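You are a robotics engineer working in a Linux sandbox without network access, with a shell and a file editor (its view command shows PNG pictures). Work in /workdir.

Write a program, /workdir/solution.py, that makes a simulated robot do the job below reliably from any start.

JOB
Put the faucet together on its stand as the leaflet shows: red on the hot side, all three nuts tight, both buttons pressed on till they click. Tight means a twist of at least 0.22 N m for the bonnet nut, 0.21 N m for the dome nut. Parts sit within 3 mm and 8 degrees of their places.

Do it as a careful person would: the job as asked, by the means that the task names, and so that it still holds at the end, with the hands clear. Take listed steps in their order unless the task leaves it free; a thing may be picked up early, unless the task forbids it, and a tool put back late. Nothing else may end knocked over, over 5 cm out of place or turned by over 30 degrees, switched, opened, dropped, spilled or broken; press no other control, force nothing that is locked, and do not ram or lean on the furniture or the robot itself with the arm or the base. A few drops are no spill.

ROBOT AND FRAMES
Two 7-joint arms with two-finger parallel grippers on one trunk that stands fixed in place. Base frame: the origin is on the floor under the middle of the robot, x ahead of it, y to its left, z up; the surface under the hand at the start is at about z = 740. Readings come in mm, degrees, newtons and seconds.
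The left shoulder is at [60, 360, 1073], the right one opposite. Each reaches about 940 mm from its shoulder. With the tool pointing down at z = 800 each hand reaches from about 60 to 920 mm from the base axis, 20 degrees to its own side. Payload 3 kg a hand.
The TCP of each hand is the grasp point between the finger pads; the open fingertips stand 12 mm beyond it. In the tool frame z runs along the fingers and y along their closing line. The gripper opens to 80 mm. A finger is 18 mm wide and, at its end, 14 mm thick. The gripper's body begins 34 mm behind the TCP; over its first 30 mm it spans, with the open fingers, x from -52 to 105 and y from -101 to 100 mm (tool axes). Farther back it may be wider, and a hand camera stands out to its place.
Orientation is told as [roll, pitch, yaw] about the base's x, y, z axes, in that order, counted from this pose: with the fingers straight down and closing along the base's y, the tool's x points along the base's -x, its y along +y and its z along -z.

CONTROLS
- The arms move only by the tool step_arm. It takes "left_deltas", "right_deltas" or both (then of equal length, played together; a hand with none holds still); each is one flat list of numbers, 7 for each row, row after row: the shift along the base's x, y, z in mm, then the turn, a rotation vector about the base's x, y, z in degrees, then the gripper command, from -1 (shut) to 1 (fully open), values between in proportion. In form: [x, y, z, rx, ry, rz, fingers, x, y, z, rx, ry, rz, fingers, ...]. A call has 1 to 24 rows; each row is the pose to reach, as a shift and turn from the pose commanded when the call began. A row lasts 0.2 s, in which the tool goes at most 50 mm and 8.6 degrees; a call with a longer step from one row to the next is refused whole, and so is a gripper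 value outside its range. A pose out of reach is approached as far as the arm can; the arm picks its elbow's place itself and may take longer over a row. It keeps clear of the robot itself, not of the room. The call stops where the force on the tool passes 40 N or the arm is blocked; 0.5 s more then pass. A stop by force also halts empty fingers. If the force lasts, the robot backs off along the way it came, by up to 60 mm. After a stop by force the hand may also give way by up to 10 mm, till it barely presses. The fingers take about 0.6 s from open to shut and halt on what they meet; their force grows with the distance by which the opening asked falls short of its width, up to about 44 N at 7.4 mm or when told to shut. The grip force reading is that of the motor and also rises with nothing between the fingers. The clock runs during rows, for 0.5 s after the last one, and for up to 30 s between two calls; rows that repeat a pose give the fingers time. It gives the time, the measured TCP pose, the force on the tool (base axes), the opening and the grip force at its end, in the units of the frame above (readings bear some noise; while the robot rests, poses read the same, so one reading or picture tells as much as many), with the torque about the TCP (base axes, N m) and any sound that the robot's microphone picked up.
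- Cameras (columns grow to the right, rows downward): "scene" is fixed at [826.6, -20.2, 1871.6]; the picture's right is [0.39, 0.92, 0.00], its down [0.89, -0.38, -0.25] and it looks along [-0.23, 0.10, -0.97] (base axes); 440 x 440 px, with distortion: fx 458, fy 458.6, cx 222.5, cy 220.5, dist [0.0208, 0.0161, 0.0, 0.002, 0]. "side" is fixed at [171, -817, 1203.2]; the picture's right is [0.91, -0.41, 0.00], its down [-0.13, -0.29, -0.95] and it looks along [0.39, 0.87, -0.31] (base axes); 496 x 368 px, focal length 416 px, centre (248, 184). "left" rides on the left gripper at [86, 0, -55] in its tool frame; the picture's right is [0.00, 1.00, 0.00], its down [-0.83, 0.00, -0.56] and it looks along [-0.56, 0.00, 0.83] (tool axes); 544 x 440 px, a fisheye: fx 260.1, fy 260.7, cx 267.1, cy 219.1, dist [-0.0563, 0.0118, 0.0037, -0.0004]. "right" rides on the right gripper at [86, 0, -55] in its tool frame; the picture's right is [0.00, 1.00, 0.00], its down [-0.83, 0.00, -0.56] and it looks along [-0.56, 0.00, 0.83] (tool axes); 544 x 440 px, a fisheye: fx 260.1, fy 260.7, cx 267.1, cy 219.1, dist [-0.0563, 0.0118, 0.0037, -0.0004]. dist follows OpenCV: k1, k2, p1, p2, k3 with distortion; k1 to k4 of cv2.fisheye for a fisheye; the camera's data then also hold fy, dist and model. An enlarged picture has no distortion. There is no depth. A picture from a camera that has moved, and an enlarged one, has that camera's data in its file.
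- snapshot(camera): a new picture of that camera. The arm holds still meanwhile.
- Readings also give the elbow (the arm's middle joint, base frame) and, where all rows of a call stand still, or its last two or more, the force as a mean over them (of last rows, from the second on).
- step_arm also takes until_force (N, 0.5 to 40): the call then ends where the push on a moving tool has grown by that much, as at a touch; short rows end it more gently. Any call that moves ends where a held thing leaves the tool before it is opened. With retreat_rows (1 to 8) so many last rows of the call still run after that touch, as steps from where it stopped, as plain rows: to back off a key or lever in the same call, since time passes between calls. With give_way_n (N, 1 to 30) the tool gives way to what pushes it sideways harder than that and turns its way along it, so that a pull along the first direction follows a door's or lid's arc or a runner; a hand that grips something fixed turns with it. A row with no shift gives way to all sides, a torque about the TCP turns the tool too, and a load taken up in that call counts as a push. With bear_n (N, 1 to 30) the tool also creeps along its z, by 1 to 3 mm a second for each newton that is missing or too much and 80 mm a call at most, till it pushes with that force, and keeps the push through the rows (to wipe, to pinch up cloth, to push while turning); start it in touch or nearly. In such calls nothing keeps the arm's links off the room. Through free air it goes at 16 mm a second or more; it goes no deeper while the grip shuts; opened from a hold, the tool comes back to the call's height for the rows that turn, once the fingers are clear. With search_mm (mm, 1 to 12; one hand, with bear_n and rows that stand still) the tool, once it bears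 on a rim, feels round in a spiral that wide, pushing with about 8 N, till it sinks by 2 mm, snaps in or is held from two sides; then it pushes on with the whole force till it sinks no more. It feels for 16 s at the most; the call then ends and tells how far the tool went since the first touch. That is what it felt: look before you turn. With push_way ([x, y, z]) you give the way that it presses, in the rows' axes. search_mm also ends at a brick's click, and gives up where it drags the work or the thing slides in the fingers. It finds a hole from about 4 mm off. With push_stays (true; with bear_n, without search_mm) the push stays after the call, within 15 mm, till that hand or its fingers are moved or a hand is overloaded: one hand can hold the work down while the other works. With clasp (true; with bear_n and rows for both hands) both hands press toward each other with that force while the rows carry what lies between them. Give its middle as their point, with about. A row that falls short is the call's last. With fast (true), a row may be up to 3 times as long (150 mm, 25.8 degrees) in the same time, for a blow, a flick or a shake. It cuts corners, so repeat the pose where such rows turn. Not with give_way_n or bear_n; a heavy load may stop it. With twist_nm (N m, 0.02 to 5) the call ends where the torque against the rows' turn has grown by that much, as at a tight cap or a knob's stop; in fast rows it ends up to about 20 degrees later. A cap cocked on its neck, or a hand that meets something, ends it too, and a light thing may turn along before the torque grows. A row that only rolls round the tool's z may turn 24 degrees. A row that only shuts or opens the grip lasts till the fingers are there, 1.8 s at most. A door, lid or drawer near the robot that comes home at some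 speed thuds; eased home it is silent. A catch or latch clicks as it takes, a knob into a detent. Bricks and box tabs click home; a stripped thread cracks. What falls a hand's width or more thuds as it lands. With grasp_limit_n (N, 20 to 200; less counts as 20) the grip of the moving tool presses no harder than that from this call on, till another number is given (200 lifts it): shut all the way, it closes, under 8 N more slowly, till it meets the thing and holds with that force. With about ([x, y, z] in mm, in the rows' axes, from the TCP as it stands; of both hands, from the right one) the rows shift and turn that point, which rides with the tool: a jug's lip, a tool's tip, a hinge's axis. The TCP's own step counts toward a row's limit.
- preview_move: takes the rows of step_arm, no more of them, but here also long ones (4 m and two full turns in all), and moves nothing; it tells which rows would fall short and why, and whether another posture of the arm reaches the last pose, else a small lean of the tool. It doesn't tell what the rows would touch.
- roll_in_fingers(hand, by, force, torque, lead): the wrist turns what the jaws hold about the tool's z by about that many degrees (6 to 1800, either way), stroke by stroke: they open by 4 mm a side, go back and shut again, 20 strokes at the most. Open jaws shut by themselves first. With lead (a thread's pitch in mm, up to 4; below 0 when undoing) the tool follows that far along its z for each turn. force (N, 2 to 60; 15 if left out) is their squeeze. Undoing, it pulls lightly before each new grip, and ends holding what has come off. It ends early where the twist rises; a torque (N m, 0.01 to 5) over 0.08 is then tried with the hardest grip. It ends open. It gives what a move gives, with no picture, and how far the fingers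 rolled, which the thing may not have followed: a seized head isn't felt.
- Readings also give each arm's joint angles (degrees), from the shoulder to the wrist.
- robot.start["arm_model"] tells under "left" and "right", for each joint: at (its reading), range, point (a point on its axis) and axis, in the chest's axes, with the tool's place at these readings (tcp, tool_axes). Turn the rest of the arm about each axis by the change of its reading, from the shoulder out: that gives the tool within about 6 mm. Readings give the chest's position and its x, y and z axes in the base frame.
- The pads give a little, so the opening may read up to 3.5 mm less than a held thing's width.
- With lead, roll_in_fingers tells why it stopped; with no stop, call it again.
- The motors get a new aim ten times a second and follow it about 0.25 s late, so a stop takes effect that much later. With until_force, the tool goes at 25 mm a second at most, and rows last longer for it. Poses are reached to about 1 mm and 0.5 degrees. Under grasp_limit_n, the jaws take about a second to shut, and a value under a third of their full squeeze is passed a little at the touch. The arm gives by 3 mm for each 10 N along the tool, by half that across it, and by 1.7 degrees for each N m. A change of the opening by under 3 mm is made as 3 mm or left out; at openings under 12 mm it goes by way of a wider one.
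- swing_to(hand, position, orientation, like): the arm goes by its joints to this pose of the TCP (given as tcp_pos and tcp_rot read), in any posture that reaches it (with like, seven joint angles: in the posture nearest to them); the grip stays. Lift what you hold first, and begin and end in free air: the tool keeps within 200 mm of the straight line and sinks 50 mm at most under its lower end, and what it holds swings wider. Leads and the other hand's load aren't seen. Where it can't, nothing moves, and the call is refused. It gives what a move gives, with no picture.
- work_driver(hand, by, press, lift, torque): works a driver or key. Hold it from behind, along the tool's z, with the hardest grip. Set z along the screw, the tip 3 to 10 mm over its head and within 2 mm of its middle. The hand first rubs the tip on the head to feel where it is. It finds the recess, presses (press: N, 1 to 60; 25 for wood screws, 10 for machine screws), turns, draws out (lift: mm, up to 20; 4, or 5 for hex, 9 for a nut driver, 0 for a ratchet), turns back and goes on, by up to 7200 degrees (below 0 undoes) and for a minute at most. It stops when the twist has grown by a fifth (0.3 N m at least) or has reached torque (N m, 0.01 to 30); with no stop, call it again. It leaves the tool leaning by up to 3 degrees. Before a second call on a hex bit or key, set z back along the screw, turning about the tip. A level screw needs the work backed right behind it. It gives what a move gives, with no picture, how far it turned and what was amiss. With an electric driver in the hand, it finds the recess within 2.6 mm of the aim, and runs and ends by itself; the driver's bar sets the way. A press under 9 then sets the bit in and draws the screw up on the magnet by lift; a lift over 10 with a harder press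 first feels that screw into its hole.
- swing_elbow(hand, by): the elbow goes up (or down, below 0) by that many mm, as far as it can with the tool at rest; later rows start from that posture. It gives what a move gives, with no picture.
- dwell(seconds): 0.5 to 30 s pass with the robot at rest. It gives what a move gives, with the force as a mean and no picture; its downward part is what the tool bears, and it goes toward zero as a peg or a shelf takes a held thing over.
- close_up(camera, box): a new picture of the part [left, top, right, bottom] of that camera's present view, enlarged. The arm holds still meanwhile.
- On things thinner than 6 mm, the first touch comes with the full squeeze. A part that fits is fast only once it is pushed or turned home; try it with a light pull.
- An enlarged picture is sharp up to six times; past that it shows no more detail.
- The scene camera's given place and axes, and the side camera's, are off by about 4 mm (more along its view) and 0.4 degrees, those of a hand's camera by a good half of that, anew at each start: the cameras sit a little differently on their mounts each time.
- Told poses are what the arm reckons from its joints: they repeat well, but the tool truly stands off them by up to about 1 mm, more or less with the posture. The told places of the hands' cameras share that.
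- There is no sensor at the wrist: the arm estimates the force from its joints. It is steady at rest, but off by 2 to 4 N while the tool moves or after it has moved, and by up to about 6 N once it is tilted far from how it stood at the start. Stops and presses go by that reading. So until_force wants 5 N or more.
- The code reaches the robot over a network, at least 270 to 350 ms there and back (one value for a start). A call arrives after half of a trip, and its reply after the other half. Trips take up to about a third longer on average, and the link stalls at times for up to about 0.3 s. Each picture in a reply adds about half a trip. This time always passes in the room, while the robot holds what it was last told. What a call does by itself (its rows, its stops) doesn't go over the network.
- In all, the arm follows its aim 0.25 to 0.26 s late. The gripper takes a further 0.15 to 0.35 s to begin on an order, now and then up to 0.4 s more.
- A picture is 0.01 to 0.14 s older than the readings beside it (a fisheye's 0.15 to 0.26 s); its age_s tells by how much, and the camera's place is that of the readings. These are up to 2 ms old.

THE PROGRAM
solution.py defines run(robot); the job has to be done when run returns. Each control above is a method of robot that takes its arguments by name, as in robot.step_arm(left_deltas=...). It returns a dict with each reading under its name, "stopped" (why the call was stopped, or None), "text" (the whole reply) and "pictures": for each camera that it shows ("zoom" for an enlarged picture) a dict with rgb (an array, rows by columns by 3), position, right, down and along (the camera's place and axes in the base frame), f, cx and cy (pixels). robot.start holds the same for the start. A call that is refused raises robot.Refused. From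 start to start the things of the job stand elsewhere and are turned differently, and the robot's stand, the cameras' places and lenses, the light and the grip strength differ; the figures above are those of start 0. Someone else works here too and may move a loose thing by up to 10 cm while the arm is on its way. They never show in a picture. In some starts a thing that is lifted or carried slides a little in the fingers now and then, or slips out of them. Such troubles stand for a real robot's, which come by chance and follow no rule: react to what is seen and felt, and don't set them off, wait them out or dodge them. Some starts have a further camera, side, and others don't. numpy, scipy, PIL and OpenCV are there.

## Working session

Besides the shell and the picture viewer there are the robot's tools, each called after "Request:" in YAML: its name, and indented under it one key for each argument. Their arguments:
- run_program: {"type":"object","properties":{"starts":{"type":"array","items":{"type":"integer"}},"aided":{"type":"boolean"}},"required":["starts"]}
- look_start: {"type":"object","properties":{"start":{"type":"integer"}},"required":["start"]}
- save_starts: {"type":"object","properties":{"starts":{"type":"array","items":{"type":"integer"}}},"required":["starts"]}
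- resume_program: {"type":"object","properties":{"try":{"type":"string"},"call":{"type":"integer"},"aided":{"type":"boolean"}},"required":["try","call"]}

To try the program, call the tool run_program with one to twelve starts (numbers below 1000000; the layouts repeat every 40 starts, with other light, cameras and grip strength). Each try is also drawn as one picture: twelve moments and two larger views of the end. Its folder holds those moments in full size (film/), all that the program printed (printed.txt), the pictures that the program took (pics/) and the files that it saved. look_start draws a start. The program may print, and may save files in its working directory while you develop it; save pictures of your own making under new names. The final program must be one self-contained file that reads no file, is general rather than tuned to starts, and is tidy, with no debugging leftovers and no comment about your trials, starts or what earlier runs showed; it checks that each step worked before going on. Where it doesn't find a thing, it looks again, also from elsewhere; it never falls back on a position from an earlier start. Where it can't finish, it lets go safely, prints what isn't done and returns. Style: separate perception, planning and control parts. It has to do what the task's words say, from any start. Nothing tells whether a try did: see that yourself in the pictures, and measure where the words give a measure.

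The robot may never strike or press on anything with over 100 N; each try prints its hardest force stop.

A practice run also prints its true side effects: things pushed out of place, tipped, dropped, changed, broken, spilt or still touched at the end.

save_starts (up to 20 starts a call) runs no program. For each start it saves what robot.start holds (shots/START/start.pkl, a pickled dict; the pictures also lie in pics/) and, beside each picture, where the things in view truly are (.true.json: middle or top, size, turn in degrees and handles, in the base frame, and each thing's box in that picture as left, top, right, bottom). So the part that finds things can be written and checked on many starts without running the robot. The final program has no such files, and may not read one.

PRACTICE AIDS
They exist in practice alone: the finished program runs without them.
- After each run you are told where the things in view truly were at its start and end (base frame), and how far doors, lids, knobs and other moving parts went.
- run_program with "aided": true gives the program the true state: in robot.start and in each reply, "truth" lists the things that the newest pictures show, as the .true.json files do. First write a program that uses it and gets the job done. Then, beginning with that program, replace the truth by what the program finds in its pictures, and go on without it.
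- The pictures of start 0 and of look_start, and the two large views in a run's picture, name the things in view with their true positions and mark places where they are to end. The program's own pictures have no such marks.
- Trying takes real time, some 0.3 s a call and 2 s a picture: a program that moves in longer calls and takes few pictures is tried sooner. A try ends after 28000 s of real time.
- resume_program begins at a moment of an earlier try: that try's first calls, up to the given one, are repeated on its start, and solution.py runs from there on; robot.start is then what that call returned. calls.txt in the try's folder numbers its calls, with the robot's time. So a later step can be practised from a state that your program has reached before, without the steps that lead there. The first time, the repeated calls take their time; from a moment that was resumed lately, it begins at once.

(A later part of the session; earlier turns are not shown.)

```bash
cd /workdir/dev; cat p6_job.py; cat harness.py; cat build.py; cat xfull.py
```

```text
# ============================================================================= job

MOST_TRIES = 12
HOME = 2.3                  # a part that is no farther than this from its place is home
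HOVER = 87.0                # the height over the deck at which a held part is checked
THREAD_PITCH = 1.5
TIGHT, TWIST_NOISE = 0.22, 0.07
SEARCH = [0 * X] + [turn(Z * angle) @ X * radius for radius in (1.2, 2.4) for angle in (0, 180, 90, 270)]


def twist_reached(twists):
    """The twist that a nut has had at least, given the readings' noise.

    Once the nut stands, the fingers ratchet over its flats: it is the peaks that count.
    """
    return max((np.mean(sorted(twists[-last:])[-peaks:]) - spare * TWIST_NOISE
                for last, peaks, spare in ((3, 2, 2.2), (12, 3, 1.3), (40, 8, 0.7)) if peaks < len(twists)), default=0.0)


class Job:
    def __init__(self, robot):
        self.link = Link(robot)
        self.arms = [Arm(self.link, side) for side in ('left', 'right')]
        self.scene, self.surveys, self.clicks_before = Scene(), 0, 0
        self.planner = Planner(self.scene, {arm.side: arm.reach for arm in self.arms})

    def arm(self, side):
        return self.arms[side == 'right']

    def other(self, arm):
        return self.arms[arm is self.arms[0]]

    # ---- looking

    def sweep(self, arm):
        """Views from above of the arm's half of the table."""
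        self.other(arm).park()
        views = []
        ahead, aside = ((0, 0), (-50, 70), (20, -70))[self.surveys % 3]
        for x, y, lean in ((500, 430, 12), (740, 430, 0), (720, 140, 0), (500, 140, 12)):
            arm.travel(tool_pose((x + ahead, (y + aside) * arm.outward, 1060), lean=lean))
            views.append(arm.look(carry(arm.pose, (38, 0, 125)), 102))
        arm.camera.table_colour = np.median([view.rgb[::4, ::4] for view in views], axis=(0, 1, 2))
        return views

    def circle(self, arm, place, height, span):
        """Views of a place from up to six sides."""
        self.other(arm).park()
        views = []
        for x, y, z, yaw in ((-50, 0, 60, 0), (40, 0, 0, 0), (0, -20, 0, 90), (0, 50, 60, 90),
                             (-40, 0, 0, 175), (20, 20, 60, 175)):
            pose = tool_pose(place + (x, y * arm.outward, height + z), -yaw * arm.outward)
            if arm.reach.cost(pose) < np.inf:
                arm.travel(pose)
                views.append(arm.look(place, span))
        return views

    def calibrate(self, arm, guess):
        """Learn where the stand is for this hand, and how its camera sits."""
        views = self.circle(arm, guess.position, 130, 125)
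        slid = [slide_onto_edges(about_middle(guess, turn(Z * yaw)), views, grid(X, Y, 8, 1)) for yaw in range(-4, 5, 2)]
        stand = fit(max(slid, key=lambda thing: thing.score), views, [5, 5, 0, 0, 0, 3], reach=6, camera=arm.camera)
        log('calibrated', arm.side, stand, len(views))
        if stand.score < 0.45:
            raise Trouble('the stand was not seen clearly')
        self.scene.stand[arm.side] = stand.pose

    def survey(self):
        views = [view for arm in self.arms for view in self.sweep(arm)]
        self.surveys += 1
        if len(self.scene.stand) < 2:
            guesses = Mosaic(views).candidates(STAND, 1)
            if not guesses:
                raise Trouble('the stand was not found')
            for arm in self.arms[::-1]:
                self.calibrate(arm, guesses[0])
        self.scene.take_stock('right', Mosaic(views))
        if self.scene.upset and self.scene.missing():
            arm = self.arms[self.surveys % 2]
            views += self.circle(arm, self.scene.stand[arm.side][:3, 3], 190, 200)
            found = recognise_strays(self.scene.missing(), Mosaic(views), self.scene.things(arm.side))
            log('strays', *found, *map(error, found), show=(views[-1], found))
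            self.scene.loose += found
        self.scene.expect_rod()
        log('survey; missing', [shape.name for shape in self.scene.missing()], len(self.scene.furniture))

    def locate(self, arm, thing, views):
        """Refit a lying part to close views."""
        others = self.scene.around(arm.side, thing)
        found = relocate(thing, views, others, self.scene.upset)
        (found.score > 0.45 and confirms(views[-1], found, others) > 0.3 and found.shape is thing.shape and not found.shape.tumbled_from) or log('  located', found, confirms(views[-1], found, others), error(found), show=(views[-1], [found], others))
        if found.score < 0.3 or confirms(views[-1], found, others) < 0.12:
            self.scene.loose.remove(thing)
            raise Trouble(f'the {thing.shape.name} is not where it was')
        thing.shape, thing.pose = found.shape, found.pose

    def measure_load(self, arm):
        """Refit the part in the fingers."""
        held = arm.held
        if not arm.holds():
            raise Trouble(f'the {held.shape.name} has slipped out')
        if held.shape is SPOUT and abs(arm.load.pose[2, 2]) < 0.8:      # only chrome shows: it would mislead
            return
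        view = arm.look(carry(arm.pose, Z * 15), 45) if held.shape is SPOUT else arm.look(held.middle, held.shape.span)
        others = self.scene.around(arm.side, held)
        found = refit_held(held, arm.pose, view, others)
        if held.shape.part is ROD:
            view = arm.look(found.position, 25)
            found = find_tip(found, arm.pose, view, others)
        log('  in hand', found, 'shift', (inverse(arm.pose) @ found.pose - arm.load.pose)[:3, 3], 'turn', np.linalg.norm(rotvec_of((inverse(held.pose) @ found.pose)[:3, :3])), error(found), show=(view, [found], others))
        arm.load = Thing(held.shape, inverse(arm.pose) @ found.pose, found.score)

    # ---- taking and setting down

    def close_on(self, arm, thing, grasp):
        """Grip a thing, which the fingers centre and align between them."""
        arm.grip(thing, grasp.width)
        load = inverse(arm.pose) @ thing.pose
        if thing.shape.part.round:
            load = frame(rotation=turn_between(load[:3, 2], load[:3, 2] * (X + Z))) @ load
        load[1, 3] -= load[1, 3] if thing.shape.part.round else carry(load, grasp.pose[:3, 3])[1]
        arm.load = Thing(thing.shape, load)
        log('  gripped', arm.opening, arm.reading('gripper_force'))
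        self.measure_load(arm)

    def pick(self, errand):
        """Take a part from where it lies; gives the arm that holds it."""
        arm, thing, grasp = self.arm(errand.side), errand.thing, errand.grasp
        planned, tool = replace(thing), thing.pose @ grasp.pose
        log('pick', thing, arm.side, 'yaw %.0f lean %.0f cost' % (heading(-tool[:3, 0]), 180 - tilt_of(tool)), errand.cost)

        def sight(views):
            views = [*views, arm.look(thing.middle, thing.shape.span)]
            self.locate(arm, thing, views)
            now = shifted(tool, thing.position - planned.position) if thing.shape.round else thing.pose @ grasp.pose
            if thing.shape is not planned.shape or not alike(now, tool, 5, 10) or arm.reach.cost(now) == np.inf:
                raise Trouble(f'the {thing.shape.name} has moved')
            return views, now

        self.other(arm).park()
        arm.set_opening(grasp.opening)
        arm.travel(at_height(tool, travel_height(tool)))
        self.scene.review(arm.side, arm.look(thing.middle, 130))
        if thing not in self.scene.loose:
            raise Trouble(f'the {thing.shape.name} is not where it was')
        views, aim = sight([])
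        drop = max(thing.skin[:, 2].max() - lowest_point(aim, grasp.opening), 0) + 6
        arm.move(shifted(aim, Z * (drop + 15)), shifted(aim, Z * drop))
        views, aim = sight(views)
        arm.move(shifted(aim, Z * drop))
        self.planner.failures.append(aim)       # till the grip has worked
        arm.feel(-Z * drop, 12, 4)
        if arm.pose[2, 3] > aim[2, 3] + 2.5:
            raise Trouble(f'the fingers met something beside the {thing.shape.name}')
        if not thing.shape.leans:
            sight(views)
        self.scene.loose.remove(thing)
        self.close_on(arm, thing, grasp)
        self.planner.failures.pop()
        way_out = self.planner.way_out(arm.side, thing)
        if way_out.any():
            arm.move(shifted(arm.aim, Z * 2), shifted(arm.aim, Z * 2 + way_out), step=8)
        arm.move(shifted(arm.aim, Z * 30), step=15)
        if thing.shape is ROD:      # its tip shows only once it is out of the holder
            arm.rise()
            self.measure_load(arm)
        return arm

    def set_down(self, arm):
        """Put the held part on a free spot of the table."""
        self.other(arm).park()
        self.measure_load(arm)
        width = arm.opening + 2
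        cost, pose = self.planner.resting_place(arm.side, arm.held, Grasp(inverse(arm.load.pose), width))
        if cost == np.inf:
            raise Trouble(f'there is no room for the {arm.load.shape.name}')
        log('set down at', pose[:3, 3])
        arm.travel(shifted(pose, Z * 60) @ inverse(arm.load.pose))
        self.measure_load(arm)
        tool = pose @ inverse(arm.load.pose)
        arm.move(shifted(tool, Z * 8), step=20)
        arm.drive(shifted(tool, -Z * 3), 6)
        self.scene.loose += at_rest(Thing(arm.load.shape, pose))
        arm.open(width + 10)
        arm.move(shifted(arm.aim, Z * 60), step=20)

    def reach_for(self, taker, giver, grasp):
        """Bring a hand up to the part that the other one offers and grip it; gives the part as that hand sees it."""
        view = taker.look(carry(giver.held.pose, (-20, 0, 30)), 75)
        part = find_offered(giver.held, giver.hand, view)
        log('  offered', part, (inverse(giver.held.pose) @ part.pose)[:3, 3], error(part), show=(view, [part], [giver.hand]))
        taker.move(part.pose @ grasp.pose @ frame(-Z * 35))
        views = [view, taker.look(carry(part.pose, (-20, 0, 30)), 70)]
        part = fit(part, views, [2, 2, 2, 2, 2, 2], [giver.hand], 4)
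        log('  offered', part, (inverse(giver.held.pose) @ part.pose)[:3, 3], error(part), show=(views[-1], [part], [giver.hand]))
        if part.score < 0.3 or not giver.holds():
            raise Trouble(f'the {part.shape.name} was not seen in the other hand')
        tool = part.pose @ grasp.pose
        taker.move(tool @ frame(-Z * 30), tool, step=10)
        taker.grip(part, grasp.width)
        taker.load = Thing(part.shape, inverse(taker.pose) @ part.pose)
        return part

    def hand_over(self, giver):
        """Pass the spout, held by its tube, to the other hand, which takes it by the hub; gives that arm."""
        taker, grasp = self.other(giver), plain_grasps(SPOUT)[0]
        cost, pose = self.planner.meeting(giver.side, Grasp(inverse(giver.load.pose), giver.opening))
        if cost == np.inf:
            raise Trouble('the hands can not meet')
        giver.travel(pose @ inverse(giver.load.pose))
        self.measure_load(giver)
        standoff = pose @ grasp.pose @ frame(-Z * 90)
        taker.set_opening(grasp.opening + 8)
        taker.travel(standoff)
        try:
            spout = self.reach_for(taker, giver, grasp)
        except Trouble:
            taker.open(80)
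            taker.move(standoff, step=20)
            raise
        giver.open(giver.opening + 14)
        giver.move(giver.aim @ frame(-Z * 70), step=20)
        self.close_on(taker, spout, grasp)
        giver.park()
        return taker

    def make_room(self):
        """Shift the parts that the growing faucet would keep the hands from."""
        things = self.planner.shut_in()
        log('shut in', *things)
        for _ in range(8):
            errand = self.planner.shifting([thing for thing in things if thing in self.scene.loose])
            if errand is None:
                return
            self.set_down(self.pick(errand))

    def fetch(self, step):
        """Take a step's part so that it can be put in its place; gives the arm that holds it."""
        for _ in range(8):
            if not self.scene.lying(step.shape):
                self.survey()
            errand = self.planner.fetching(step)
            if errand:
                arm = self.pick(errand)
                return self.hand_over(arm) if step.shape is SPOUT else arm
            errand = self.planner.shifting(self.scene.lying(step.shape))
            if errand is None:
                break
            self.set_down(self.pick(errand))
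        for thing in self.scene.lying(step.shape):      # it may have been mistaken: look anew
            self.scene.loose.remove(thing)
        raise Trouble(f'no hand can take the {step.shape.name}')

    # ---- putting on

    def height(self, arm):
        """Of the held part's foot over the deck."""
        return arm.held.position[2] - self.scene.stand[arm.side][2, 3]

    def tool_for(self, arm, goal, height):
        """The tool's pose that holds the part over its goal, with its foot at a height over the deck."""
        return at_height(goal, self.scene.stand[arm.side][2, 3] + height) @ inverse(arm.load.pose)

    def align(self, arm, goal, height):
        tool = self.tool_for(arm, goal, height)
        for _ in range(5):
            arm.move(shifted(tool, Z * 4), step=12)
            arm.move(tool, step=4)
            if apart(arm.held.pose, goal) < 0.35:
                break
        log('  aligned', _, (arm.pose - tool)[:3, 3], rotvec_of((inverse(goal) @ arm.held.pose)[:3, :3]))

    def sink(self, arm, goal, height, force):
        """Push the held part down to a height, as far as a force takes it; tells the height that it got to."""
        return height + arm.drive(self.tool_for(arm, goal, height), force)

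    def hover(self, arm, step):
        """Carry the held part over its place and check it there; gives its goal."""
        cost, goal = self.planner.goal(arm.side, step, Grasp(inverse(arm.load.pose), arm.opening))
        if cost == np.inf:
            raise Trouble(f'the {step.shape.name} is held so that it can not be put on')
        tool = self.tool_for(arm, goal, HOVER)
        if apart(arm.aim, tool) < 10:
            arm.move(at_height(arm.aim, tool[2, 3]), tool, step=15)
        else:
            arm.travel(tool)
        self.measure_load(arm)
        return goal

    def put_on(self, arm, step):
        """Lower the held part into its place, feeling round for the way in, and let go of it there."""
        for offset in SEARCH:
            goal = shifted(self.hover(arm, step), offset)
            self.align(arm, goal, step.entry + 1.5)
            depth = max(step.caught - 3, step.release)
            height = self.sink(arm, goal, depth, LIGHT_PUSH)
            if step.caught < height < step.entry - 4:
                height = self.sink(arm, goal, depth, 2 * LIGHT_PUSH)
            log('  sank to', height, offset)
            if height < step.caught:
                break
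        else:
            raise Trouble(f'{step.title} does not go in')
        height = self.sink(arm, goal, step.release, step.force)
< truncated lines 305-322 >
...ls the height that it got to.

        Flat fingertips push it till the post stops the hand; a leaning grip takes it on from there.
        """
        width, start, end = GRIPS[GASKET][1], VALVE_TOP - 4.5, 10.5
        tools = [tool_pose((2.5, 0, start + step.top + FINGERTIP), yaw) for yaw in (0, 180)]
        arm, tool = self.approach(self.planner.at_the_post(tools, 40), 40, f'push {step.title} down')
        arm.move(shifted(tool, Z * 10), step=15)
        short = arm.drive(tool, FIRM_PUSH - 4)
        for radius in (2, 3.5, 5):
            if short > 2:       # it is caught on a valve's rim
                short = arm.wiggle(tool, radius)
        start += short
        log('  pushed to', start, arm.side, check(self, step))
        arm.rise()
        tools = [tool_pose((3.5, 5 * way, end + 10.5), 90 * way, 37) for way in (1, -1)]
        arm, tool = self.approach(self.planner.at_the_post(tools, width + 10), width + 10, f'grip {step.title}')
        arm.move(shifted(tool, Z * (start - end + 5)), step=12)
        arm.move(shifted(tool, Z * (start - end)), step=4)
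        arm.grip(step.part, width)
        end += arm.drive(tool, FIRM_PUSH)
        log('  eased to', end, arm.side, check(self, step))
        arm.open(width + 10)
        arm.rise()
        return end

    def press(self, step, height, force, nudge=0.0):
        """Press with the fingertips on a part whose foot is below a height; tells how far it is from home."""
        arm, tool = self.approach(self.planner.pressing(step, nudge), step.straddle, f'press {step.title}')
        arm.move(shifted(tool, Z * (height - step.place[2] + 8)), step=15)
        proud = arm.drive(shifted(tool, -Z * 4), force) - 4
        arm.rise()
        log('  pressed', step.title, arm.side, proud, 'clicks', self.link.clicks, check(self, step))
        return proud

    def screw(self, step, proud):
        """Turn a nut down from so far above its place, a quarter turn at a time; tells the twist that it took."""
        width, thread = GRIPS[step.shape][1], proud * 360 / THREAD_PITCH
        arm, home = self.approach(self.planner.screwing(step), width + 9, f'turn {step.title}')
        twists, reached = [], 0.0

        def at(turned, angle):
            left = max(thread - turned - angle, 0) * THREAD_PITCH / 360
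            return shifted(home, Z * left) @ frame(rotation=turn(Z * (angle - 45)))

        def stroke(turned, stride):
            for angle in np.arange(stride, 91, stride):
                arm.follow([at(turned, angle - back) for back in np.arange(stride - 7.5, -1, -7.5)])
                yield arm.twist()

        arm.move(shifted(at(0, 45), Z * 50))
        if arm.feel(-Z * 50, 12, 4):
            raise Trouble(f'the fingers met something beside {step.title}')
        arm.follow([at(0, angle) for angle in (22.5, 0)], fast=True)
        idle = np.mean(list(stroke(0, 7.5)))        # what is read with nothing in the fingers
        for turned in range(0, int(thread) + 630, 90):
            arm.follow([at(turned, angle) for angle in (67.5, 45, 22.5, 0)], fast=True)
            arm.settle()
            arm.grip(step.part, width)
            for twist in stroke(turned, 7.5 if turned > thread - 330 else 90):
                twists.append(twist - idle)
                reached = max(reached, twist_reached(twists[:-2]))      # two more steps for good measure
                if reached > TIGHT:
                    break
            arm.open(width + 9)
            if reached > TIGHT:
                break
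        log('  tight', turned, 'of', thread, np.array(twists[-12:]), 'idle', idle, np.median(twists), reached)
        arm.move(at(turned, 45))
        arm.rise()
        return reached

    # ---- the whole job

    def carry_out(self, step):
        """Do a step, or what is left of it, and check it."""
        height = step.entry
        if len(self.scene.built) == STEPS.index(step):
            if step.shape in (CARTRIDGES['red'], SPOUT):
                self.make_room()
            self.clicks_before = self.link.clicks
            height = self.put_on(self.fetch(step), step)
            if step.shape is GASKET:
                height = self.ease_down(step)
        unclicked = step.clicks and self.link.clicks == self.clicks_before
        proud = self.press(step, height, FIRM_PUSH if step.shape is GASKET or unclicked else LIGHT_PUSH)
        if step.screwed and -HOME < proud < step.caught - step.place[2] + 1:
            twist = self.screw(step, proud)
            if twist < TIGHT / 2:
                raise Trouble(f'{step.title} does not get tight')
            if twist < TIGHT:
                print(f'Not sure that {step.title} is tight: the fingers slip at {twist:.2f} N m or a little more.')
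            proud = self.press(step, height, LIGHT_PUSH)
        for nudge in (-7, 0, 7, 0):
            if proud > HOME / 2:
                proud = self.press(step, height, FIRM_PUSH, nudge)
        if abs(proud) > HOME:
            self.scene.built.pop()
            if proud > 0:
                self.scene.loose.append(Thing(step.shape, shifted(self.scene.stand['right'] @ step.part.pose, Z * proud)))
            raise Trouble(f'{step.title} is not home')
        if step.clicks and self.link.clicks == self.clicks_before:
            raise Trouble(f'{step.title} has not clicked')

    def free_hands(self):
        """Set down what the hands hold and take them up into free air."""
        for arm in self.arms:
            if arm.load is not None and not arm.holds():
                arm.load = None
            if arm.load is None and arm.opening < 75:
                arm.open(arm.opening + 5)
            arm.rise()
        for arm in self.arms:
            if arm.load is not None:
                self.set_down(arm)

    def attempt(self, action, *arguments):
        """Try an action till it works, freeing the hands and looking for lost parts after each trouble."""
        for tries in range(MOST_TRIES):
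            try:
                if tries:
                    self.free_hands()
                    if self.scene.stand and self.scene.missing():
                        self.survey()
                return action(*arguments)
            except Trouble as trouble:
                print(f'Trouble: {trouble}.')
                log('TROUBLE', check(self, None))
        raise Trouble(f'{MOST_TRIES} tries were not enough')

    def assemble(self):
        """Tells which steps are left undone."""
        done = 0
        try:
            self.attempt(self.survey)
            for step in STEPS:
                self.attempt(self.carry_out, step)
                done += 1
                save(self, 'step%d' % done)
        except Trouble as trouble:
            print(f'Giving up: {trouble}.')
        return STEPS[done:]

    def withdraw(self):
        self.free_hands()
        for arm in self.arms:
            arm.park()


def run(robot):
    job = Job(robot)
    undone = job.assemble()
    try:
        job.attempt(job.withdraw)
    except Trouble:
        print('The hands are not clear.')
    print('Not done: ' + ', '.join(step.title for step in undone) if undone else 'The faucet is put together.')

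# ---- dev harness
import pickle, io, base64, zlib, time
from PIL import Image
np.set_printoptions(precision=2, suppress=True, linewidth=200)
def nm(sh): return sh.name + ('' if sh.tumbled_from is None else '/up' if sh.round else '/side')
SHAPES = {nm(s): s for s in [STAND, HOLDER, RACK, LEAFLET, *LOOSE_PARTS, *ON_ITS_SIDE.values(), *UPSIDE_DOWN.values()]}
class Counted:
    def __init__(s, robot, n=0): s.r, s.n, s.start, s.Refused, s.last = robot, n, robot.start, robot.Refused, robot.start
    def __getattr__(s, k):
        def f(**a):
            s.n += 1; r = getattr(s.r, k)(**a); s.last = r
            try: note(s.n, k, a, r)
            except Exception as e: print('note failed', repr(e))
            return r
        return f
def note(n, k, a, r):
    with open('replies.txt', 'a') as fh:
        h = 'left' if 'left_deltas' in a or 'left' in (a.get('camera'), a.get('hand')) else 'right'; d = a.get(h + '_deltas', [])
        opts = {x: round(float(y), 1) if isinstance(y, float) else y for x, y in a.items() if 'deltas' not in x and x != 'camera'}
        if k == 'close_up': fh.write('%d close_up %s\n   truth %s\n' % (n, h[0], [(t['name'], t['centre'], t['tilt']) for t in r.get('truth', []) if np.linalg.norm(np.subtract(t['centre'], r['pictures']['zoom']['position'])) < 200]))
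        else: fh.write('%d %s %s rows%d %s %s -> %s %s F%s o%s j%s %s\n' % (n, k, h[0], len(d) // 7, np.round(d[-7:], 1).tolist(), opts, r.get(h + '_tcp_pos'), r.get(h + '_tcp_rot'), r.get(h + '_force'), r.get(h + '_opening'), np.round(r.get(h + '_joint angles', [])).astype(int).tolist(), extra(r)))
    if 'heard' in r.get('text', ''): print('   [%d]' % n, extra(r)[:80])
def extra(r):
    return ' | '.join(l[:260] for l in r['text'].split('\n') if not l.startswith(('clock', 'left_', 'right_', 'chest', 'left joints', 'right joints')))
ROBOT = None; SHOWN = [0]
def fmt(a):
    if isinstance(a, Thing): return '%s@%s y%.1f t%.1f s%.2f' % (nm(a.shape), a.position.round(1), heading(a.pose[:, 0]), tilt_of(a.pose), a.score)
    if isinstance(a, (float, np.floating)): return '%.2f' % a
    return str(a)
def log(*a, show=None):
    print('[%d]' % ROBOT.n, *map(fmt, a))
    if show:
        view, things = show[:2]; im = view.rgb.astype(np.uint8).copy()
        for t in things:
            for u in Trace(view, t, show[2] if len(show) > 2 else ()).pixels: cv2.circle(im, tuple((u * 16).astype(int).tolist()), 12, (255, 0, 255), -1, cv2.LINE_AA, 4)
        Image.fromarray(im).save('v%03d.jpg' % ROBOT.n, quality=88)
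class P(pickle.Pickler):
    def persistent_id(s, o):
        if isinstance(o, Shape): return nm(o)
        if isinstance(o, Link): return 'link'
        if isinstance(o, type) and o.__module__ == Link.__module__: return 'class ' + o.__name__
class U(pickle.Unpickler):
    def persistent_load(s, k): return s.link if k == 'link' else globals()[k[6:]] if k.startswith('class ') else SHAPES[k]
def save(job, name, **more):
    with open('ck_%s_%d.pkl' % (name, ROBOT.n), 'wb') as f: P(f).dump((ROBOT.n, {k: v for k, v in job.__dict__.items() if k != 'views'}, more))
    print('[%d] checkpoint %s' % (ROBOT.n, name))
def begin(robot):
    global ROBOT
    ROBOT = Counted(robot)
    if not CHECKPOINT: return Job(ROBOT), {}
    u = U(io.BytesIO(base64.b64decode(CHECKPOINT))); u.link = Link(ROBOT); n, d, more = u.load()
    ROBOT.n = n; job = Job.__new__(Job); job.__dict__.update(d)
    job.planner = Planner(job.scene, {a.side: a.reach for a in job.arms})
    for a in job.arms: a.__dict__.setdefault('commanded', a.aim); a.__dict__.setdefault('width', 0)
    job.__dict__.setdefault('surveys', 1); job.scene.__dict__.setdefault('upset', False)
    return job, more
def state(arm, tag=''):
    r = ROBOT.last
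    print('[%d]' % ROBOT.n, tag, 'F', arm.reading('force'), 'T', arm.reading('wrist_torque'), 'o', arm.opening, extra(r).replace("the force on the tool changed by as much as was asked; the commanded pose now lies on the row's line, as far along as the tool got", 'F'))
def side(job, name=None, half=70, up=35):
    p = SIDE; c = job.scene.stand['right'][:3, 3] + Z * up; q = carry(inverse(pose_of_picture(p)), c); u = np.array([p['cx'], p['cy']]) + p['f'] * q[:2] / q[2]; h = p['f'] * half / q[2]
    r = ROBOT.close_up(camera='side', box=[int(x) for x in (*(u - h), *(u + h))]); Image.fromarray(r['pictures']['zoom']['rgb']).save('s%03d.jpg' % ROBOT.n, quality=88)
    print('[%d] side' % ROBOT.n, [(t['name'], t['centre'], t['yaw'], t['tilt'], t['foot_top_z']) for t in r.get('truth', []) if (name is None or name in t['name']) and np.hypot(t['centre'][0] - c[0], t['centre'][1] - c[1]) < 70])
SIDE = dict(position=np.array([171, -817, 1203.2]), right=np.array([0.91, -0.41, 0.00]), down=np.array([-0.13, -0.29, -0.95]), along=np.array([0.39, 0.87, -0.31]), f=416, cx=248, cy=184)
def rel(job, arm, t=''):
    r = inverse(job.scene.stand[arm.side]) @ (arm.held.pose if arm.load else arm.pose)
    state(arm, '%s h %s y%.1f' % (t, r[:3, 3], heading(r[:, 0])))
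def go(job, arm, d, r=(0, 0, 0), **kw):
    arm.link.call('step_arm', **{arm.side + '_deltas': [float(v) for k in (.33, .66, 1, 1, 1) for v in (*(k * np.array(d)), *(k * np.array(r)), arm.fingers)]}, **kw); rel(job, arm, str(d))
    arm.aim = arm.commanded = frame(arm.commanded[:3, 3] + d, turn(np.array(r, float)) @ arm.commanded[:3, :3])
    if ROBOT.last['stopped']: arm.aim = arm.commanded = arm.pose

def fetch(job, step):
    arm = job.fetch(step); goal = job.hover(arm, step); job.align(arm, goal, step.entry + 1.5); return arm, goal
def leave(job, arm, step):
    arm.open(GRIPS[step.shape][1] + 7); side(job, step.shape.name.split()[-1]); arm.move(shifted(arm.aim, Z * 70)); job.scene.built.append(step.part)
def near(arm, name, r=12):
    return [(t['centre'][2], t['yaw']) for t in ROBOT.last.get('truth', []) if name in t['name'] and np.hypot(*(t['centre'] - arm.pose[:3, 3])[:2]) < r]
TRUE = {'gasket': 'deck gasket', 'spout': 'faucet spout', 'handle': 'faucet handle', 'red button': 'red index button', 'blue button': 'blue index button'}
def error(th):
    c = [t for t in ROBOT.last.get('truth', []) if t['name'] == TRUE.get(th.shape.name, th.shape.name)]
    if not c: return ''
    lo, hi = th.shape.skin.min(0), th.shape.skin.max(0); m = carry(th.pose, (lo + hi) / 2); t = min(c, key=lambda t: np.linalg.norm(m - t['centre'])); d = m - t['centre']
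    return '%s %s tilt %s' % ('ERR' if np.linalg.norm(d) > 3 and th.shape is not SPOUT else 'err', d.round(1), t['tilt'])
def check(job, step):
    if not job.scene.stand: return ''
    if step is None: return extra(ROBOT.last)[:300]
    return error(Thing(step.shape, job.scene.stand['right'] @ step.part.pose))
def resume(job):
    done = len(job.scene.built)
    try:
        for step in STEPS[done:]:
            job.attempt(job.carry_out, step); done += 1; save(job, 'step%d' % done)
    except Trouble as trouble: print('Giving up', trouble)
    job.attempt(job.withdraw); print('done', done)
import glob,sys,base64
d='/workdir/dev/'
src=''.join(open(f).read().rstrip()+'\n\n\n' for f in sorted(glob.glob(d+'p[0-9]_*.py')))
ck=''
if len(sys.argv)>2:
    f=glob.glob('/workdir/runs/%s*/ck_%s_*.pkl'%(sys.argv[2],sys.argv[3]))[0]; print(f)
    ck=base64.b64encode(open(f,'rb').read()).decode()
open('/workdir/solution.py','w').write(src+open(d+'harness.py').read()+'CHECKPOINT=%r\n'%ck+open(d+sys.argv[1]).read())
def run(robot):
    job, m = begin(robot)
    try:
        if CHECKPOINT: return resume(job)
        undone = job.assemble()
        try: job.attempt(job.withdraw)
        except Trouble: pass
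        print(' ' * 4000); print('UNDONE', [s.title for s in undone][:2], 'clock', job.link.readings['clock'])
    except Exception as e:
        import traceback; print(traceback.format_exc()); print(' ' * 4000); print('CRASH', repr(e)[:200])
```

```bash
cd /workdir/dev; sed -n 300,326p p6_job.py; sed -n 282,288p p4_planning.py; cat rv.py off.py t46.py; ls /workdir/runs | tail -30 | tr '\n' ' '
```

```text
            if height < step.caught:
                break
        else:
            raise Trouble(f'{step.title} does not go in')
        height = self.sink(arm, goal, step.release, step.force)
        log('  released at', height, 'clicks', self.link.clicks)
        self.scene.built.append(step.part)
        arm.open(arm.opening + 9)
        arm.rise()
        return height

    def approach(self, plan, opening, purpose):
        """Bring the hand of a plan (cost, side, pose) over its pose; gives that arm and the pose."""
        if plan[0] == np.inf:
            raise Trouble(f'there is no room to {purpose}')
        arm, tool = self.arm(plan[1]), plan[2]
        self.other(arm).park()
        arm.set_opening(opening)
        arm.travel(shifted(tool, Z * 75))
        return arm, tool

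    def ease_down(self, step):
        """Work the gasket down from the valves' tops, keeping it level, or it jams; tells the height that it got to.

        Flat fingertips push it till the post stops the hand; a leaning grip takes it on from there.
        """
        width, start, end = GRIPS[GASKET][1], VALVE_TOP - 4.5, 10.5
        if crowding(clearance) == np.inf:
            blockers.append(blocker)
        elif lowest_point(tool, grasp.width + play) > TABLE_Z - 1 and not obstacles.meet(reach.limbs(tool)):
            cost = costs[index] + crowding(clearance) + (play < 12) + 2 * obstacles.hide(tool, tool[:3, 3] - Z * 5)
            rated = sorted([*rated, Grasp(grasp.pose, grasp.width, cost, play)], key=lambda other: other.cost)
    return rated, blockers

from off import *
import json,re
def pic(run,n):
    calls=[int(l.split()[0]) for l in open('/workdir/runs/%s/replies.txt'%run,errors='ignore') if ' close_up ' in l]
    f=sorted(glob.glob('/workdir/runs/%s/pics/*_zoom.json'%run),key=lambda x:int(x.split('/')[-1].split('_')[0]))[calls.index(n)]
    j={k:np.array(v) if isinstance(v,list) else v for k,v in json.load(open(f)).items()}; j['rgb']=np.array(Image.open(f.replace('.json','.png')).convert('RGB')); return j
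def state(run,n,side):
    last=None
    for l in open('/workdir/runs/%s/replies.txt'%run,errors='ignore'):
        m=re.match(r'(\d+) (?:step_arm|swing_to) (.) .*-> (\[.*?\]) (\[.*?\]) F.*? o([\d.]+) ',l)
        if m and int(m[1])<=n and m[2]==side[0]: last=m
    return frame(eval(last[3]),Rotation.from_euler('xyz',eval(last[4]),degrees=True).as_matrix()@TOOL_DOWN),float(last[5])
def view(job,run,n,side):
    pose,o=state(run,n,side); return View(pic(run,n),job.arm(side).camera,Thing(gripper(o),pose))
from viz import *
import lib,pickle,glob,data
np.set_printoptions(precision=2,suppress=True,linewidth=200)
def nm(sh): return sh.name + ('' if sh.tumbled_from is None else '/up' if sh.round else '/side')
SHAPES = {nm(s): s for s in [STAND, HOLDER, RACK, LEAFLET, *LOOSE_PARTS, *ON_ITS_SIDE.values(), *UPSIDE_DOWN.values()]}
class U(pickle.Unpickler):
    def persistent_load(s,k): return None if k=='link' else getattr(lib,k[6:]) if k.startswith('class ') else SHAPES[k]
def ck(run,name):
    n,d,more=U(open(glob.glob('/workdir/runs/%s*/ck_%s_*.pkl'%(run,name))[0],'rb')).load()
    job=Job.__new__(Job); job.__dict__.update(d); job.planner=Planner(job.scene,{a.side:a.reach for a in job.arms}); return job,more
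lib.log=lambda *a,**k: print(*a)
def mkscene(s):
    st,fu,lo=pickle.load(open('/workdir/dev/scenes.pkl','rb'))[s]; S=Scene(); S.stand={'left':st,'right':st}; S.furniture=[Thing(SHAPES[n],p) for n,p in fu]; S.loose=[Thing(SHAPES[n],p) for n,p in lo]
    return S,Planner(S,{a.side:a.reach for a in ck('031','cartridges')[0].arms})
def plot(S,mark=(),size=640,more=()):
    im=np.full((size,size,3),255,np.uint8); k=size/1000
    pts=[(t.skin,(255,0,0) if t in mark else (0,0,255) if t in more else None) for t in [*S.things('right'),*more]]
    for sk,c in pts:
        for p in sk[np.argsort(sk[:,2])]:
            g=int(np.clip(200-(p[2]-740)*1.6,0,200)); cv2.circle(im,(int((500-p[1])*k),int((1200-p[0])*k)),1,c or (g,g,g),-1)
    return im
import glob,re,numpy as np
for d in sorted(glob.glob('/workdir/runs/04[4-7]_start*')+glob.glob('/workdir/runs/054_start*')):
    prev=None
    for l in open(d+'/printed.txt',errors='ignore'):
        if '] pick' in l: prev=None
        m=re.search(r'in hand (.*?)@.* s([\d.]+) shift \[(.*?)\] turn ([\d.]+) (?:err|ERR) \[(.*?)\] tilt (\d+)',l)
        if m:
            sh=np.array(m[3].split(),float); e=np.array(m[5].split(),float)
            if m[1] not in('gasket','deck plate','spout','lift rod') and (abs(sh[0])>0.7 or float(m[4])>1): print(d[14:],l.split()[0],m[1],'s',m[2],'shift',sh,'turn',m[4],'err',e,'tilt',m[6],'| before',prev)
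            prev=(m[2],e.tolist())
045_start7 045_start9 046_start10 046_start11 046_start12 046_start14 046_start15 046_start16 046_start17 046_start18 046_start19 047_start15 047_start16 047_start19 048_start19 049_start19 050_start19 051_start16 052_start16 053_start19 054_start12 054_start14 054_start15 054_start17 054_start19 054_start41 054_start42 054_start43 054_start47 055_start17 # notes (dev only)
```

```bash
cd /workdir/dev; export OMP_NUM_THREADS=1; python t46.py | head -70; grep -a "in hand" /workdir/runs/054_start12/printed.txt | head -20; nproc; cat lib.py viz.py ed.py
```

```text
046_start10 [245] red cartridge s 0.84 shift [-3.19  0.47  1.38] turn 0.00 err [ 1.6 -0.5 -0.6] tilt 0 | before ('0.80', [-1.4, 0.9, -0.7])
046_start11 [219] valve seat s 0.89 shift [-2.92  0.85  1.75] turn 0.00 err [-1.1 -1.1 -0.1] tilt 0 | before ('0.45', [1.7, 1.0, 1.1])
046_start11 [238] valve seat s 0.63 shift [-1.93 -0.05  0.91] turn 0.00 err [ 1.5  1.  -0.6] tilt 1 | before ('0.49', [0.4, -0.2, 0.2])
046_start11 [313] red cartridge s 0.80 shift [-3.37 -0.94  2.34] turn 0.00 err [ 2.4 -1.6 -0.7] tilt 0 | before ('0.91', [0.5, 1.0, -0.1])
046_start12 [203] valve seat s 0.67 shift [-2.68  0.49  1.21] turn 0.00 err [ 0.5  2.3 -0.7] tilt 0 | before ('0.51', [0.1, 0.5, 0.1])
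046_start12 [245] blue cartridge s 0.78 shift [-1.18  0.22 -0.54] turn 0.00 err [ 0.9 -0.3  2.1] tilt 1 | before ('0.90', [0.3, -0.1, 0.5])
046_start12 [265] trim sleeve s 0.88 shift [-1.33  0.01  0.89] turn 0.00 err [-0.8 -2.8 -1.1] tilt 0 | before ('0.77', [-0.1, -0.7, 0.5])
046_start12 [517] bonnet nut s 0.88 shift [-2.27 -0.    1.26] turn 0.00 err [ 0.7 -3.3 -0.2] tilt 0 | before ('0.89', [0.3, -0.3, 0.9])
046_start14 [415] blue cartridge/side s 0.93 shift [-2.16 -0.61  1.46] turn 0.00 err [-0.6 -0.2  0.3] tilt 90 | before ('0.80', [-1.8, -1.4, 0.3])
046_start16 [983] trim sleeve s 0.88 shift [-2.16  0.16  1.59] turn 0.00 err [1.1 0.6 0. ] tilt 1 | before ('0.79', [1.2, -1.6, 1.5])
046_start17 [164] valve seat s 0.68 shift [-2.78  0.04  1.11] turn 0.00 err [ 0.5 -1.  -0.4] tilt 0 | before ('0.47', [-0.4, 0.1, 0.7])
046_start18 [197] valve seat s 0.64 shift [-2.08  0.16  1.5 ] turn 0.00 err [ 1.7  1.1 -1.6] tilt 0 | before ('0.55', [0.4, 0.2, 0.1])
046_start18 [355] bonnet nut s 0.84 shift [-2.51 -0.42  0.99] turn 0.00 err [ 0.1 -1.8  0.2] tilt 0 | before ('0.90', [0.1, 0.0, 1.1])
054_start12 [228] valve seat s 0.64 shift [-2.66 -0.    2.19] turn 0.00 err [ 0.8  2.4 -1.6] tilt 1 | before ('0.47', [0.2, 0.1, 0.5])
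054_start12 [305] handle s 0.87 shift [-2.79  0.14  2.02] turn 2.23 err [-3.7  1.7 -0.6] tilt 0 | before ('0.64', [1.2, -0.2, -0.0])
054_start14 [220] valve seat s 0.59 shift [ 1.22 -0.01 -3.15] turn 15.11 err [-1.5 -0.1  2.2] tilt 0 | before None
054_start14 [244] valve seat s 0.55 shift [-3.21  0.    2.74] turn 0.00 err [ 0.5  1.5 -1.5] tilt 1 | before ('0.45', [0.5, -1.8, 0.9])
054_start15 [161] valve seat s 0.91 shift [-2.29  0.    2.21] turn 0.00 err [-0.7 -1.8 -1.5] tilt 0 | before ('0.76', [-0.7, -0.1, 0.3])
054_start17 [1319] handle s 0.82 shift [-1.22  0.01  5.85] turn 1.15 err [ 0.8 -0.5  0. ] tilt 0 | before ('0.23', [0.8, -1.7, 7.0])
054_start19 [346] bonnet nut s 0.86 shift [-2.33 -0.    1.69] turn 0.00 err [-0.7 -1.7 -0.6] tilt 0 | before ('0.89', [-0.4, -0.4, 0.7])
054_start19 [956] trim sleeve s 0.89 shift [-1.78 -0.    1.02] turn 0.00 err [-0.1 -1.1  0.6] tilt 0 | before ('0.83', [-0.0, 0.7, 1.3])
054_start41 [359] valve seat s 0.87 shift [-2.46  0.    1.08] turn 0.00 err [ 0.1 -2.1 -1.8] tilt 1 | before ('0.50', [0.6, -0.1, 0.2])
054_start41 [433] valve seat s 0.69 shift [-2.29  0.    1.23] turn 0.00 err [ 1.7  2.6 -1.2] tilt 0 | before ('0.58', [-0.2, -0.1, 0.5])
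054_start43 [1064] handle s 0.89 shift [-1.99  0.    0.92] turn 0.00 err [ 1.1  2.4 -0.8] tilt 0 | before ('0.94', [0.6, -0.2, 0.5])
054_start47 [206] valve seat s 0.67 shift [-2.06 -0.    1.55] turn 0.00 err [ 1.7 -1.  -0.8] tilt 0 | before ('0.78', [1.3, -0.0, 2.1])
054_start47 [377] bonnet nut s 0.86 shift [-2.   -0.    1.67] turn 0.00 err [ 0.9 -0.2 -0.3] tilt 0 | before ('0.90', [-0.3, 1.7, 1.4])
[53]   in hand gasket@[703.1 331.2 758.5] y6.7 t0.1 s0.81 shift [-0.31  0.47 -0.87] turn 0.18 err [ 1.6 -0.4 -0. ] tilt 0
[57]   in hand gasket@[676.   48.6 877.2] y0.0 t0.2 s0.64 shift [ 0.23 -0.47  0.81] turn 0.23 err [ 0.5 -0.4 -0.3] tilt 0
[134]   in hand deck plate@[595.1 439.  740.6] y157.5 t0.2 s0.74 shift [ 0.26  0.36 -0.28] turn 0.27 err [-0.2  0.4  0.6] tilt 0
[139]   in hand deck plate@[675.8  49.  876.6] y-0.1 t0.2 s0.79 shift [-0.23 -0.26  0.68] turn 0.21 err [ 0.3 -1.   0.6] tilt 0
[185]   in hand valve seat@[537.6 -77.4 740. ] y0.0 t0.4 s0.70 shift [-0.01  0.    0.1 ] turn 0.00 err [ 0.5 -1.4  0. ] tilt 1
[189]   in hand valve seat@[676.7 100.7 876.5] y75.5 t0.1 s0.55 shift [-0.14  0.   -0.11] turn 0.00 err [ 0.6 -1.4 -0.5] tilt 1
[224]   in hand valve seat@[764.3 -29.9 740.5] y-0.0 t0.1 s0.47 shift [-0.02 -0.   -0.26] turn 0.00 err [0.2 0.1 0.5] tilt 0
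[228]   in hand valve seat@[675.9   2.3 875.4] y-59.7 t0.3 s0.64 shift [-2.66 -0.    2.19] turn 0.00 ERR [ 0.8  2.4 -1.6] tilt 1
[249] shut in handle@[ 919.4 -316.3  740. ] y21.0 t0.0 s0.71 blue cartridge@[827.4 132.4 740. ] y-0.0 t0.0 s0.46 trim sleeve@[810.5  50.7 740. ] y0.0 t0.0 s0.44
[260]   in hand blue cartridge@[829.2 130.8 740.2] y-0.0 t0.3 s0.95 shift [ 0.05  0.02 -0.11] turn 0.00 err [ 0.2 -0.1 -0.3] tilt 0
[262]   in hand blue cartridge@[829.3 130.4 770.8] y-0.0 t0.3 s0.75 shift [-0.12  0.   -1.18] turn 0.00 err [ 0.3 -0.5  1.3] tilt 0
[265]   in hand blue cartridge@[449.6  -0.7 800.5] y-90.1 t0.1 s0.81 shift [-0.18 -0.   -0.6 ] turn 0.00 err [ 0.7 -0.6  1. ] tilt 0
[279]   in hand trim sleeve@[811.8  49.1 740.5] y-0.0 t0.0 s0.79 shift [-0.04  0.   -0.15] turn 0.00 err [-0.3  0.1  0.5] tilt 0
[281]   in hand trim sleeve@[810.8  49.3 769.8] y-0.0 t0.0 s0.87 shift [-0.09  0.   -0.84] turn 0.00 err [-0.2 -0.7 -0.2] tilt 0
[284]   in hand trim sleeve@[451.  -99.7 798.9] y59.8 t0.2 s0.81 shift [-0.16 -0.    1.73] turn 0.00 err [-0.1 -1.7 -0.1] tilt 1
[299]   in hand handle@[ 921.5 -317.4  739.9] y23.5 t0.1 s0.59 shift [-0.    0.    0.54] turn 0.00 err [ 1.5 -0.4 -0.1] tilt 0
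[301]   in hand handle@[ 921.2 -317.3  770. ] y23.5 t0.1 s0.64 shift [-0.02  0.   -0.52] turn 0.00 err [ 1.2 -0.2 -0. ] tilt 0
[305]   in hand handle@[426.7 180.6 799.4] y179.9 t1.9 s0.87 shift [-2.79  0.14  2.02] turn 2.23 ERR [-3.7  1.7 -0.6] tilt 0
[321]   in hand red cartridge@[582.2  15.  739.5] y0.0 t0.0 s0.88 shift [0.04 0.02 0.05] turn 0.00 err [ 0.1 -1.  -1. ] tilt 1
[325]   in hand red cartridge@[676.2 100.6 877. ] y-30.1 t0.1 s0.80 shift [ 0.03 -0.    0.26] turn 0.00 err [ 0.1 -0.4 -0.5] tilt 0
1
import glob,os
_d=os.path.dirname(os.path.abspath(__file__))
for _f in sorted(glob.glob(_d+'/p[0-9]_*.py')): exec(compile(open(_f).read(),_f,'exec'))
from lib import *
from PIL import Image
def overlay(view,things,screens=(),crop=None,size=None,gamma=1):
    im=(255*(view.rgb/255)**(1/gamma)).astype(np.uint8)
    pts=[Trace(view,t,screens).pixels for t in things]
    allp=np.vstack(pts) if pts and sum(map(len,pts)) else np.array([[0,0],[543,543.]])
    if crop is None: x0,y0,w=0,0,im.shape[1]
    else:
        c=(allp.min(0)+allp.max(0))/2; w=(allp.max(0)-allp.min(0)).max()*crop; x0,y0=c-w/2
    size=size or int(w); k=size/w
    im=cv2.warpAffine(im,np.array([[k,0,-x0*k],[0,k,-y0*k]],float),(size,size),flags=cv2.INTER_CUBIC)
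    for P in pts:
        for u in P: cv2.circle(im,tuple((((u-[x0,y0])*k)*16).astype(int).tolist()),10,(255,0,255),-1,cv2.LINE_AA,4)
    return im
def sheet(ims,cols,out='/tmp/m1.png'):
    h,w=ims[0].shape[:2]; rows=(len(ims)+cols-1)//cols; M=np.zeros((rows*h,cols*w,3),np.uint8)
    for k,im in enumerate(ims): M[k//cols*h:k//cols*h+h,k%cols*w:k%cols*w+w]=cv2.resize(im,(w,h))
    Image.fromarray(M).save(out)
def ortho(view,pose,half,size=600,z=0,gamma=1.3,step=10):
    t=np.linspace(-half,half,size); xx,yy=np.meshgrid(t,-t)
    P=carry(pose,np.stack([xx,yy,xx*0+z],-1)); im=sample(view.rgb,view.project(P)[0]); im=(255*(im/255)**(1/gamma)).astype(np.uint8)
    for g in np.arange(-200,201,step):
        if abs(g)<half:
            for h in np.arange(-200,201,step):
                u=int(round((g+half)/(2*half)*(size-1))); v=int(round((half-h)/(2*half)*(size-1)))
                cv2.circle(im,(u,v),2 if g==0 or h==0 else 1,(255,0,255),-1)
    return im
def sub(f,a,b):
    s=open(f).read(); assert s.count(a)==1,(f,a[:60],s.count(a)); open(f,'w').write(s.replace(a,b))
def between(f,a,b,new):
    s=open(f).read(); assert s.count(a)==1,(f,a[:60],s.count(a)); i=s.index(a); j=s.index(b,i+1) if b else len(s); open(f,'w').write(s[:i]+new+s[j:])
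```

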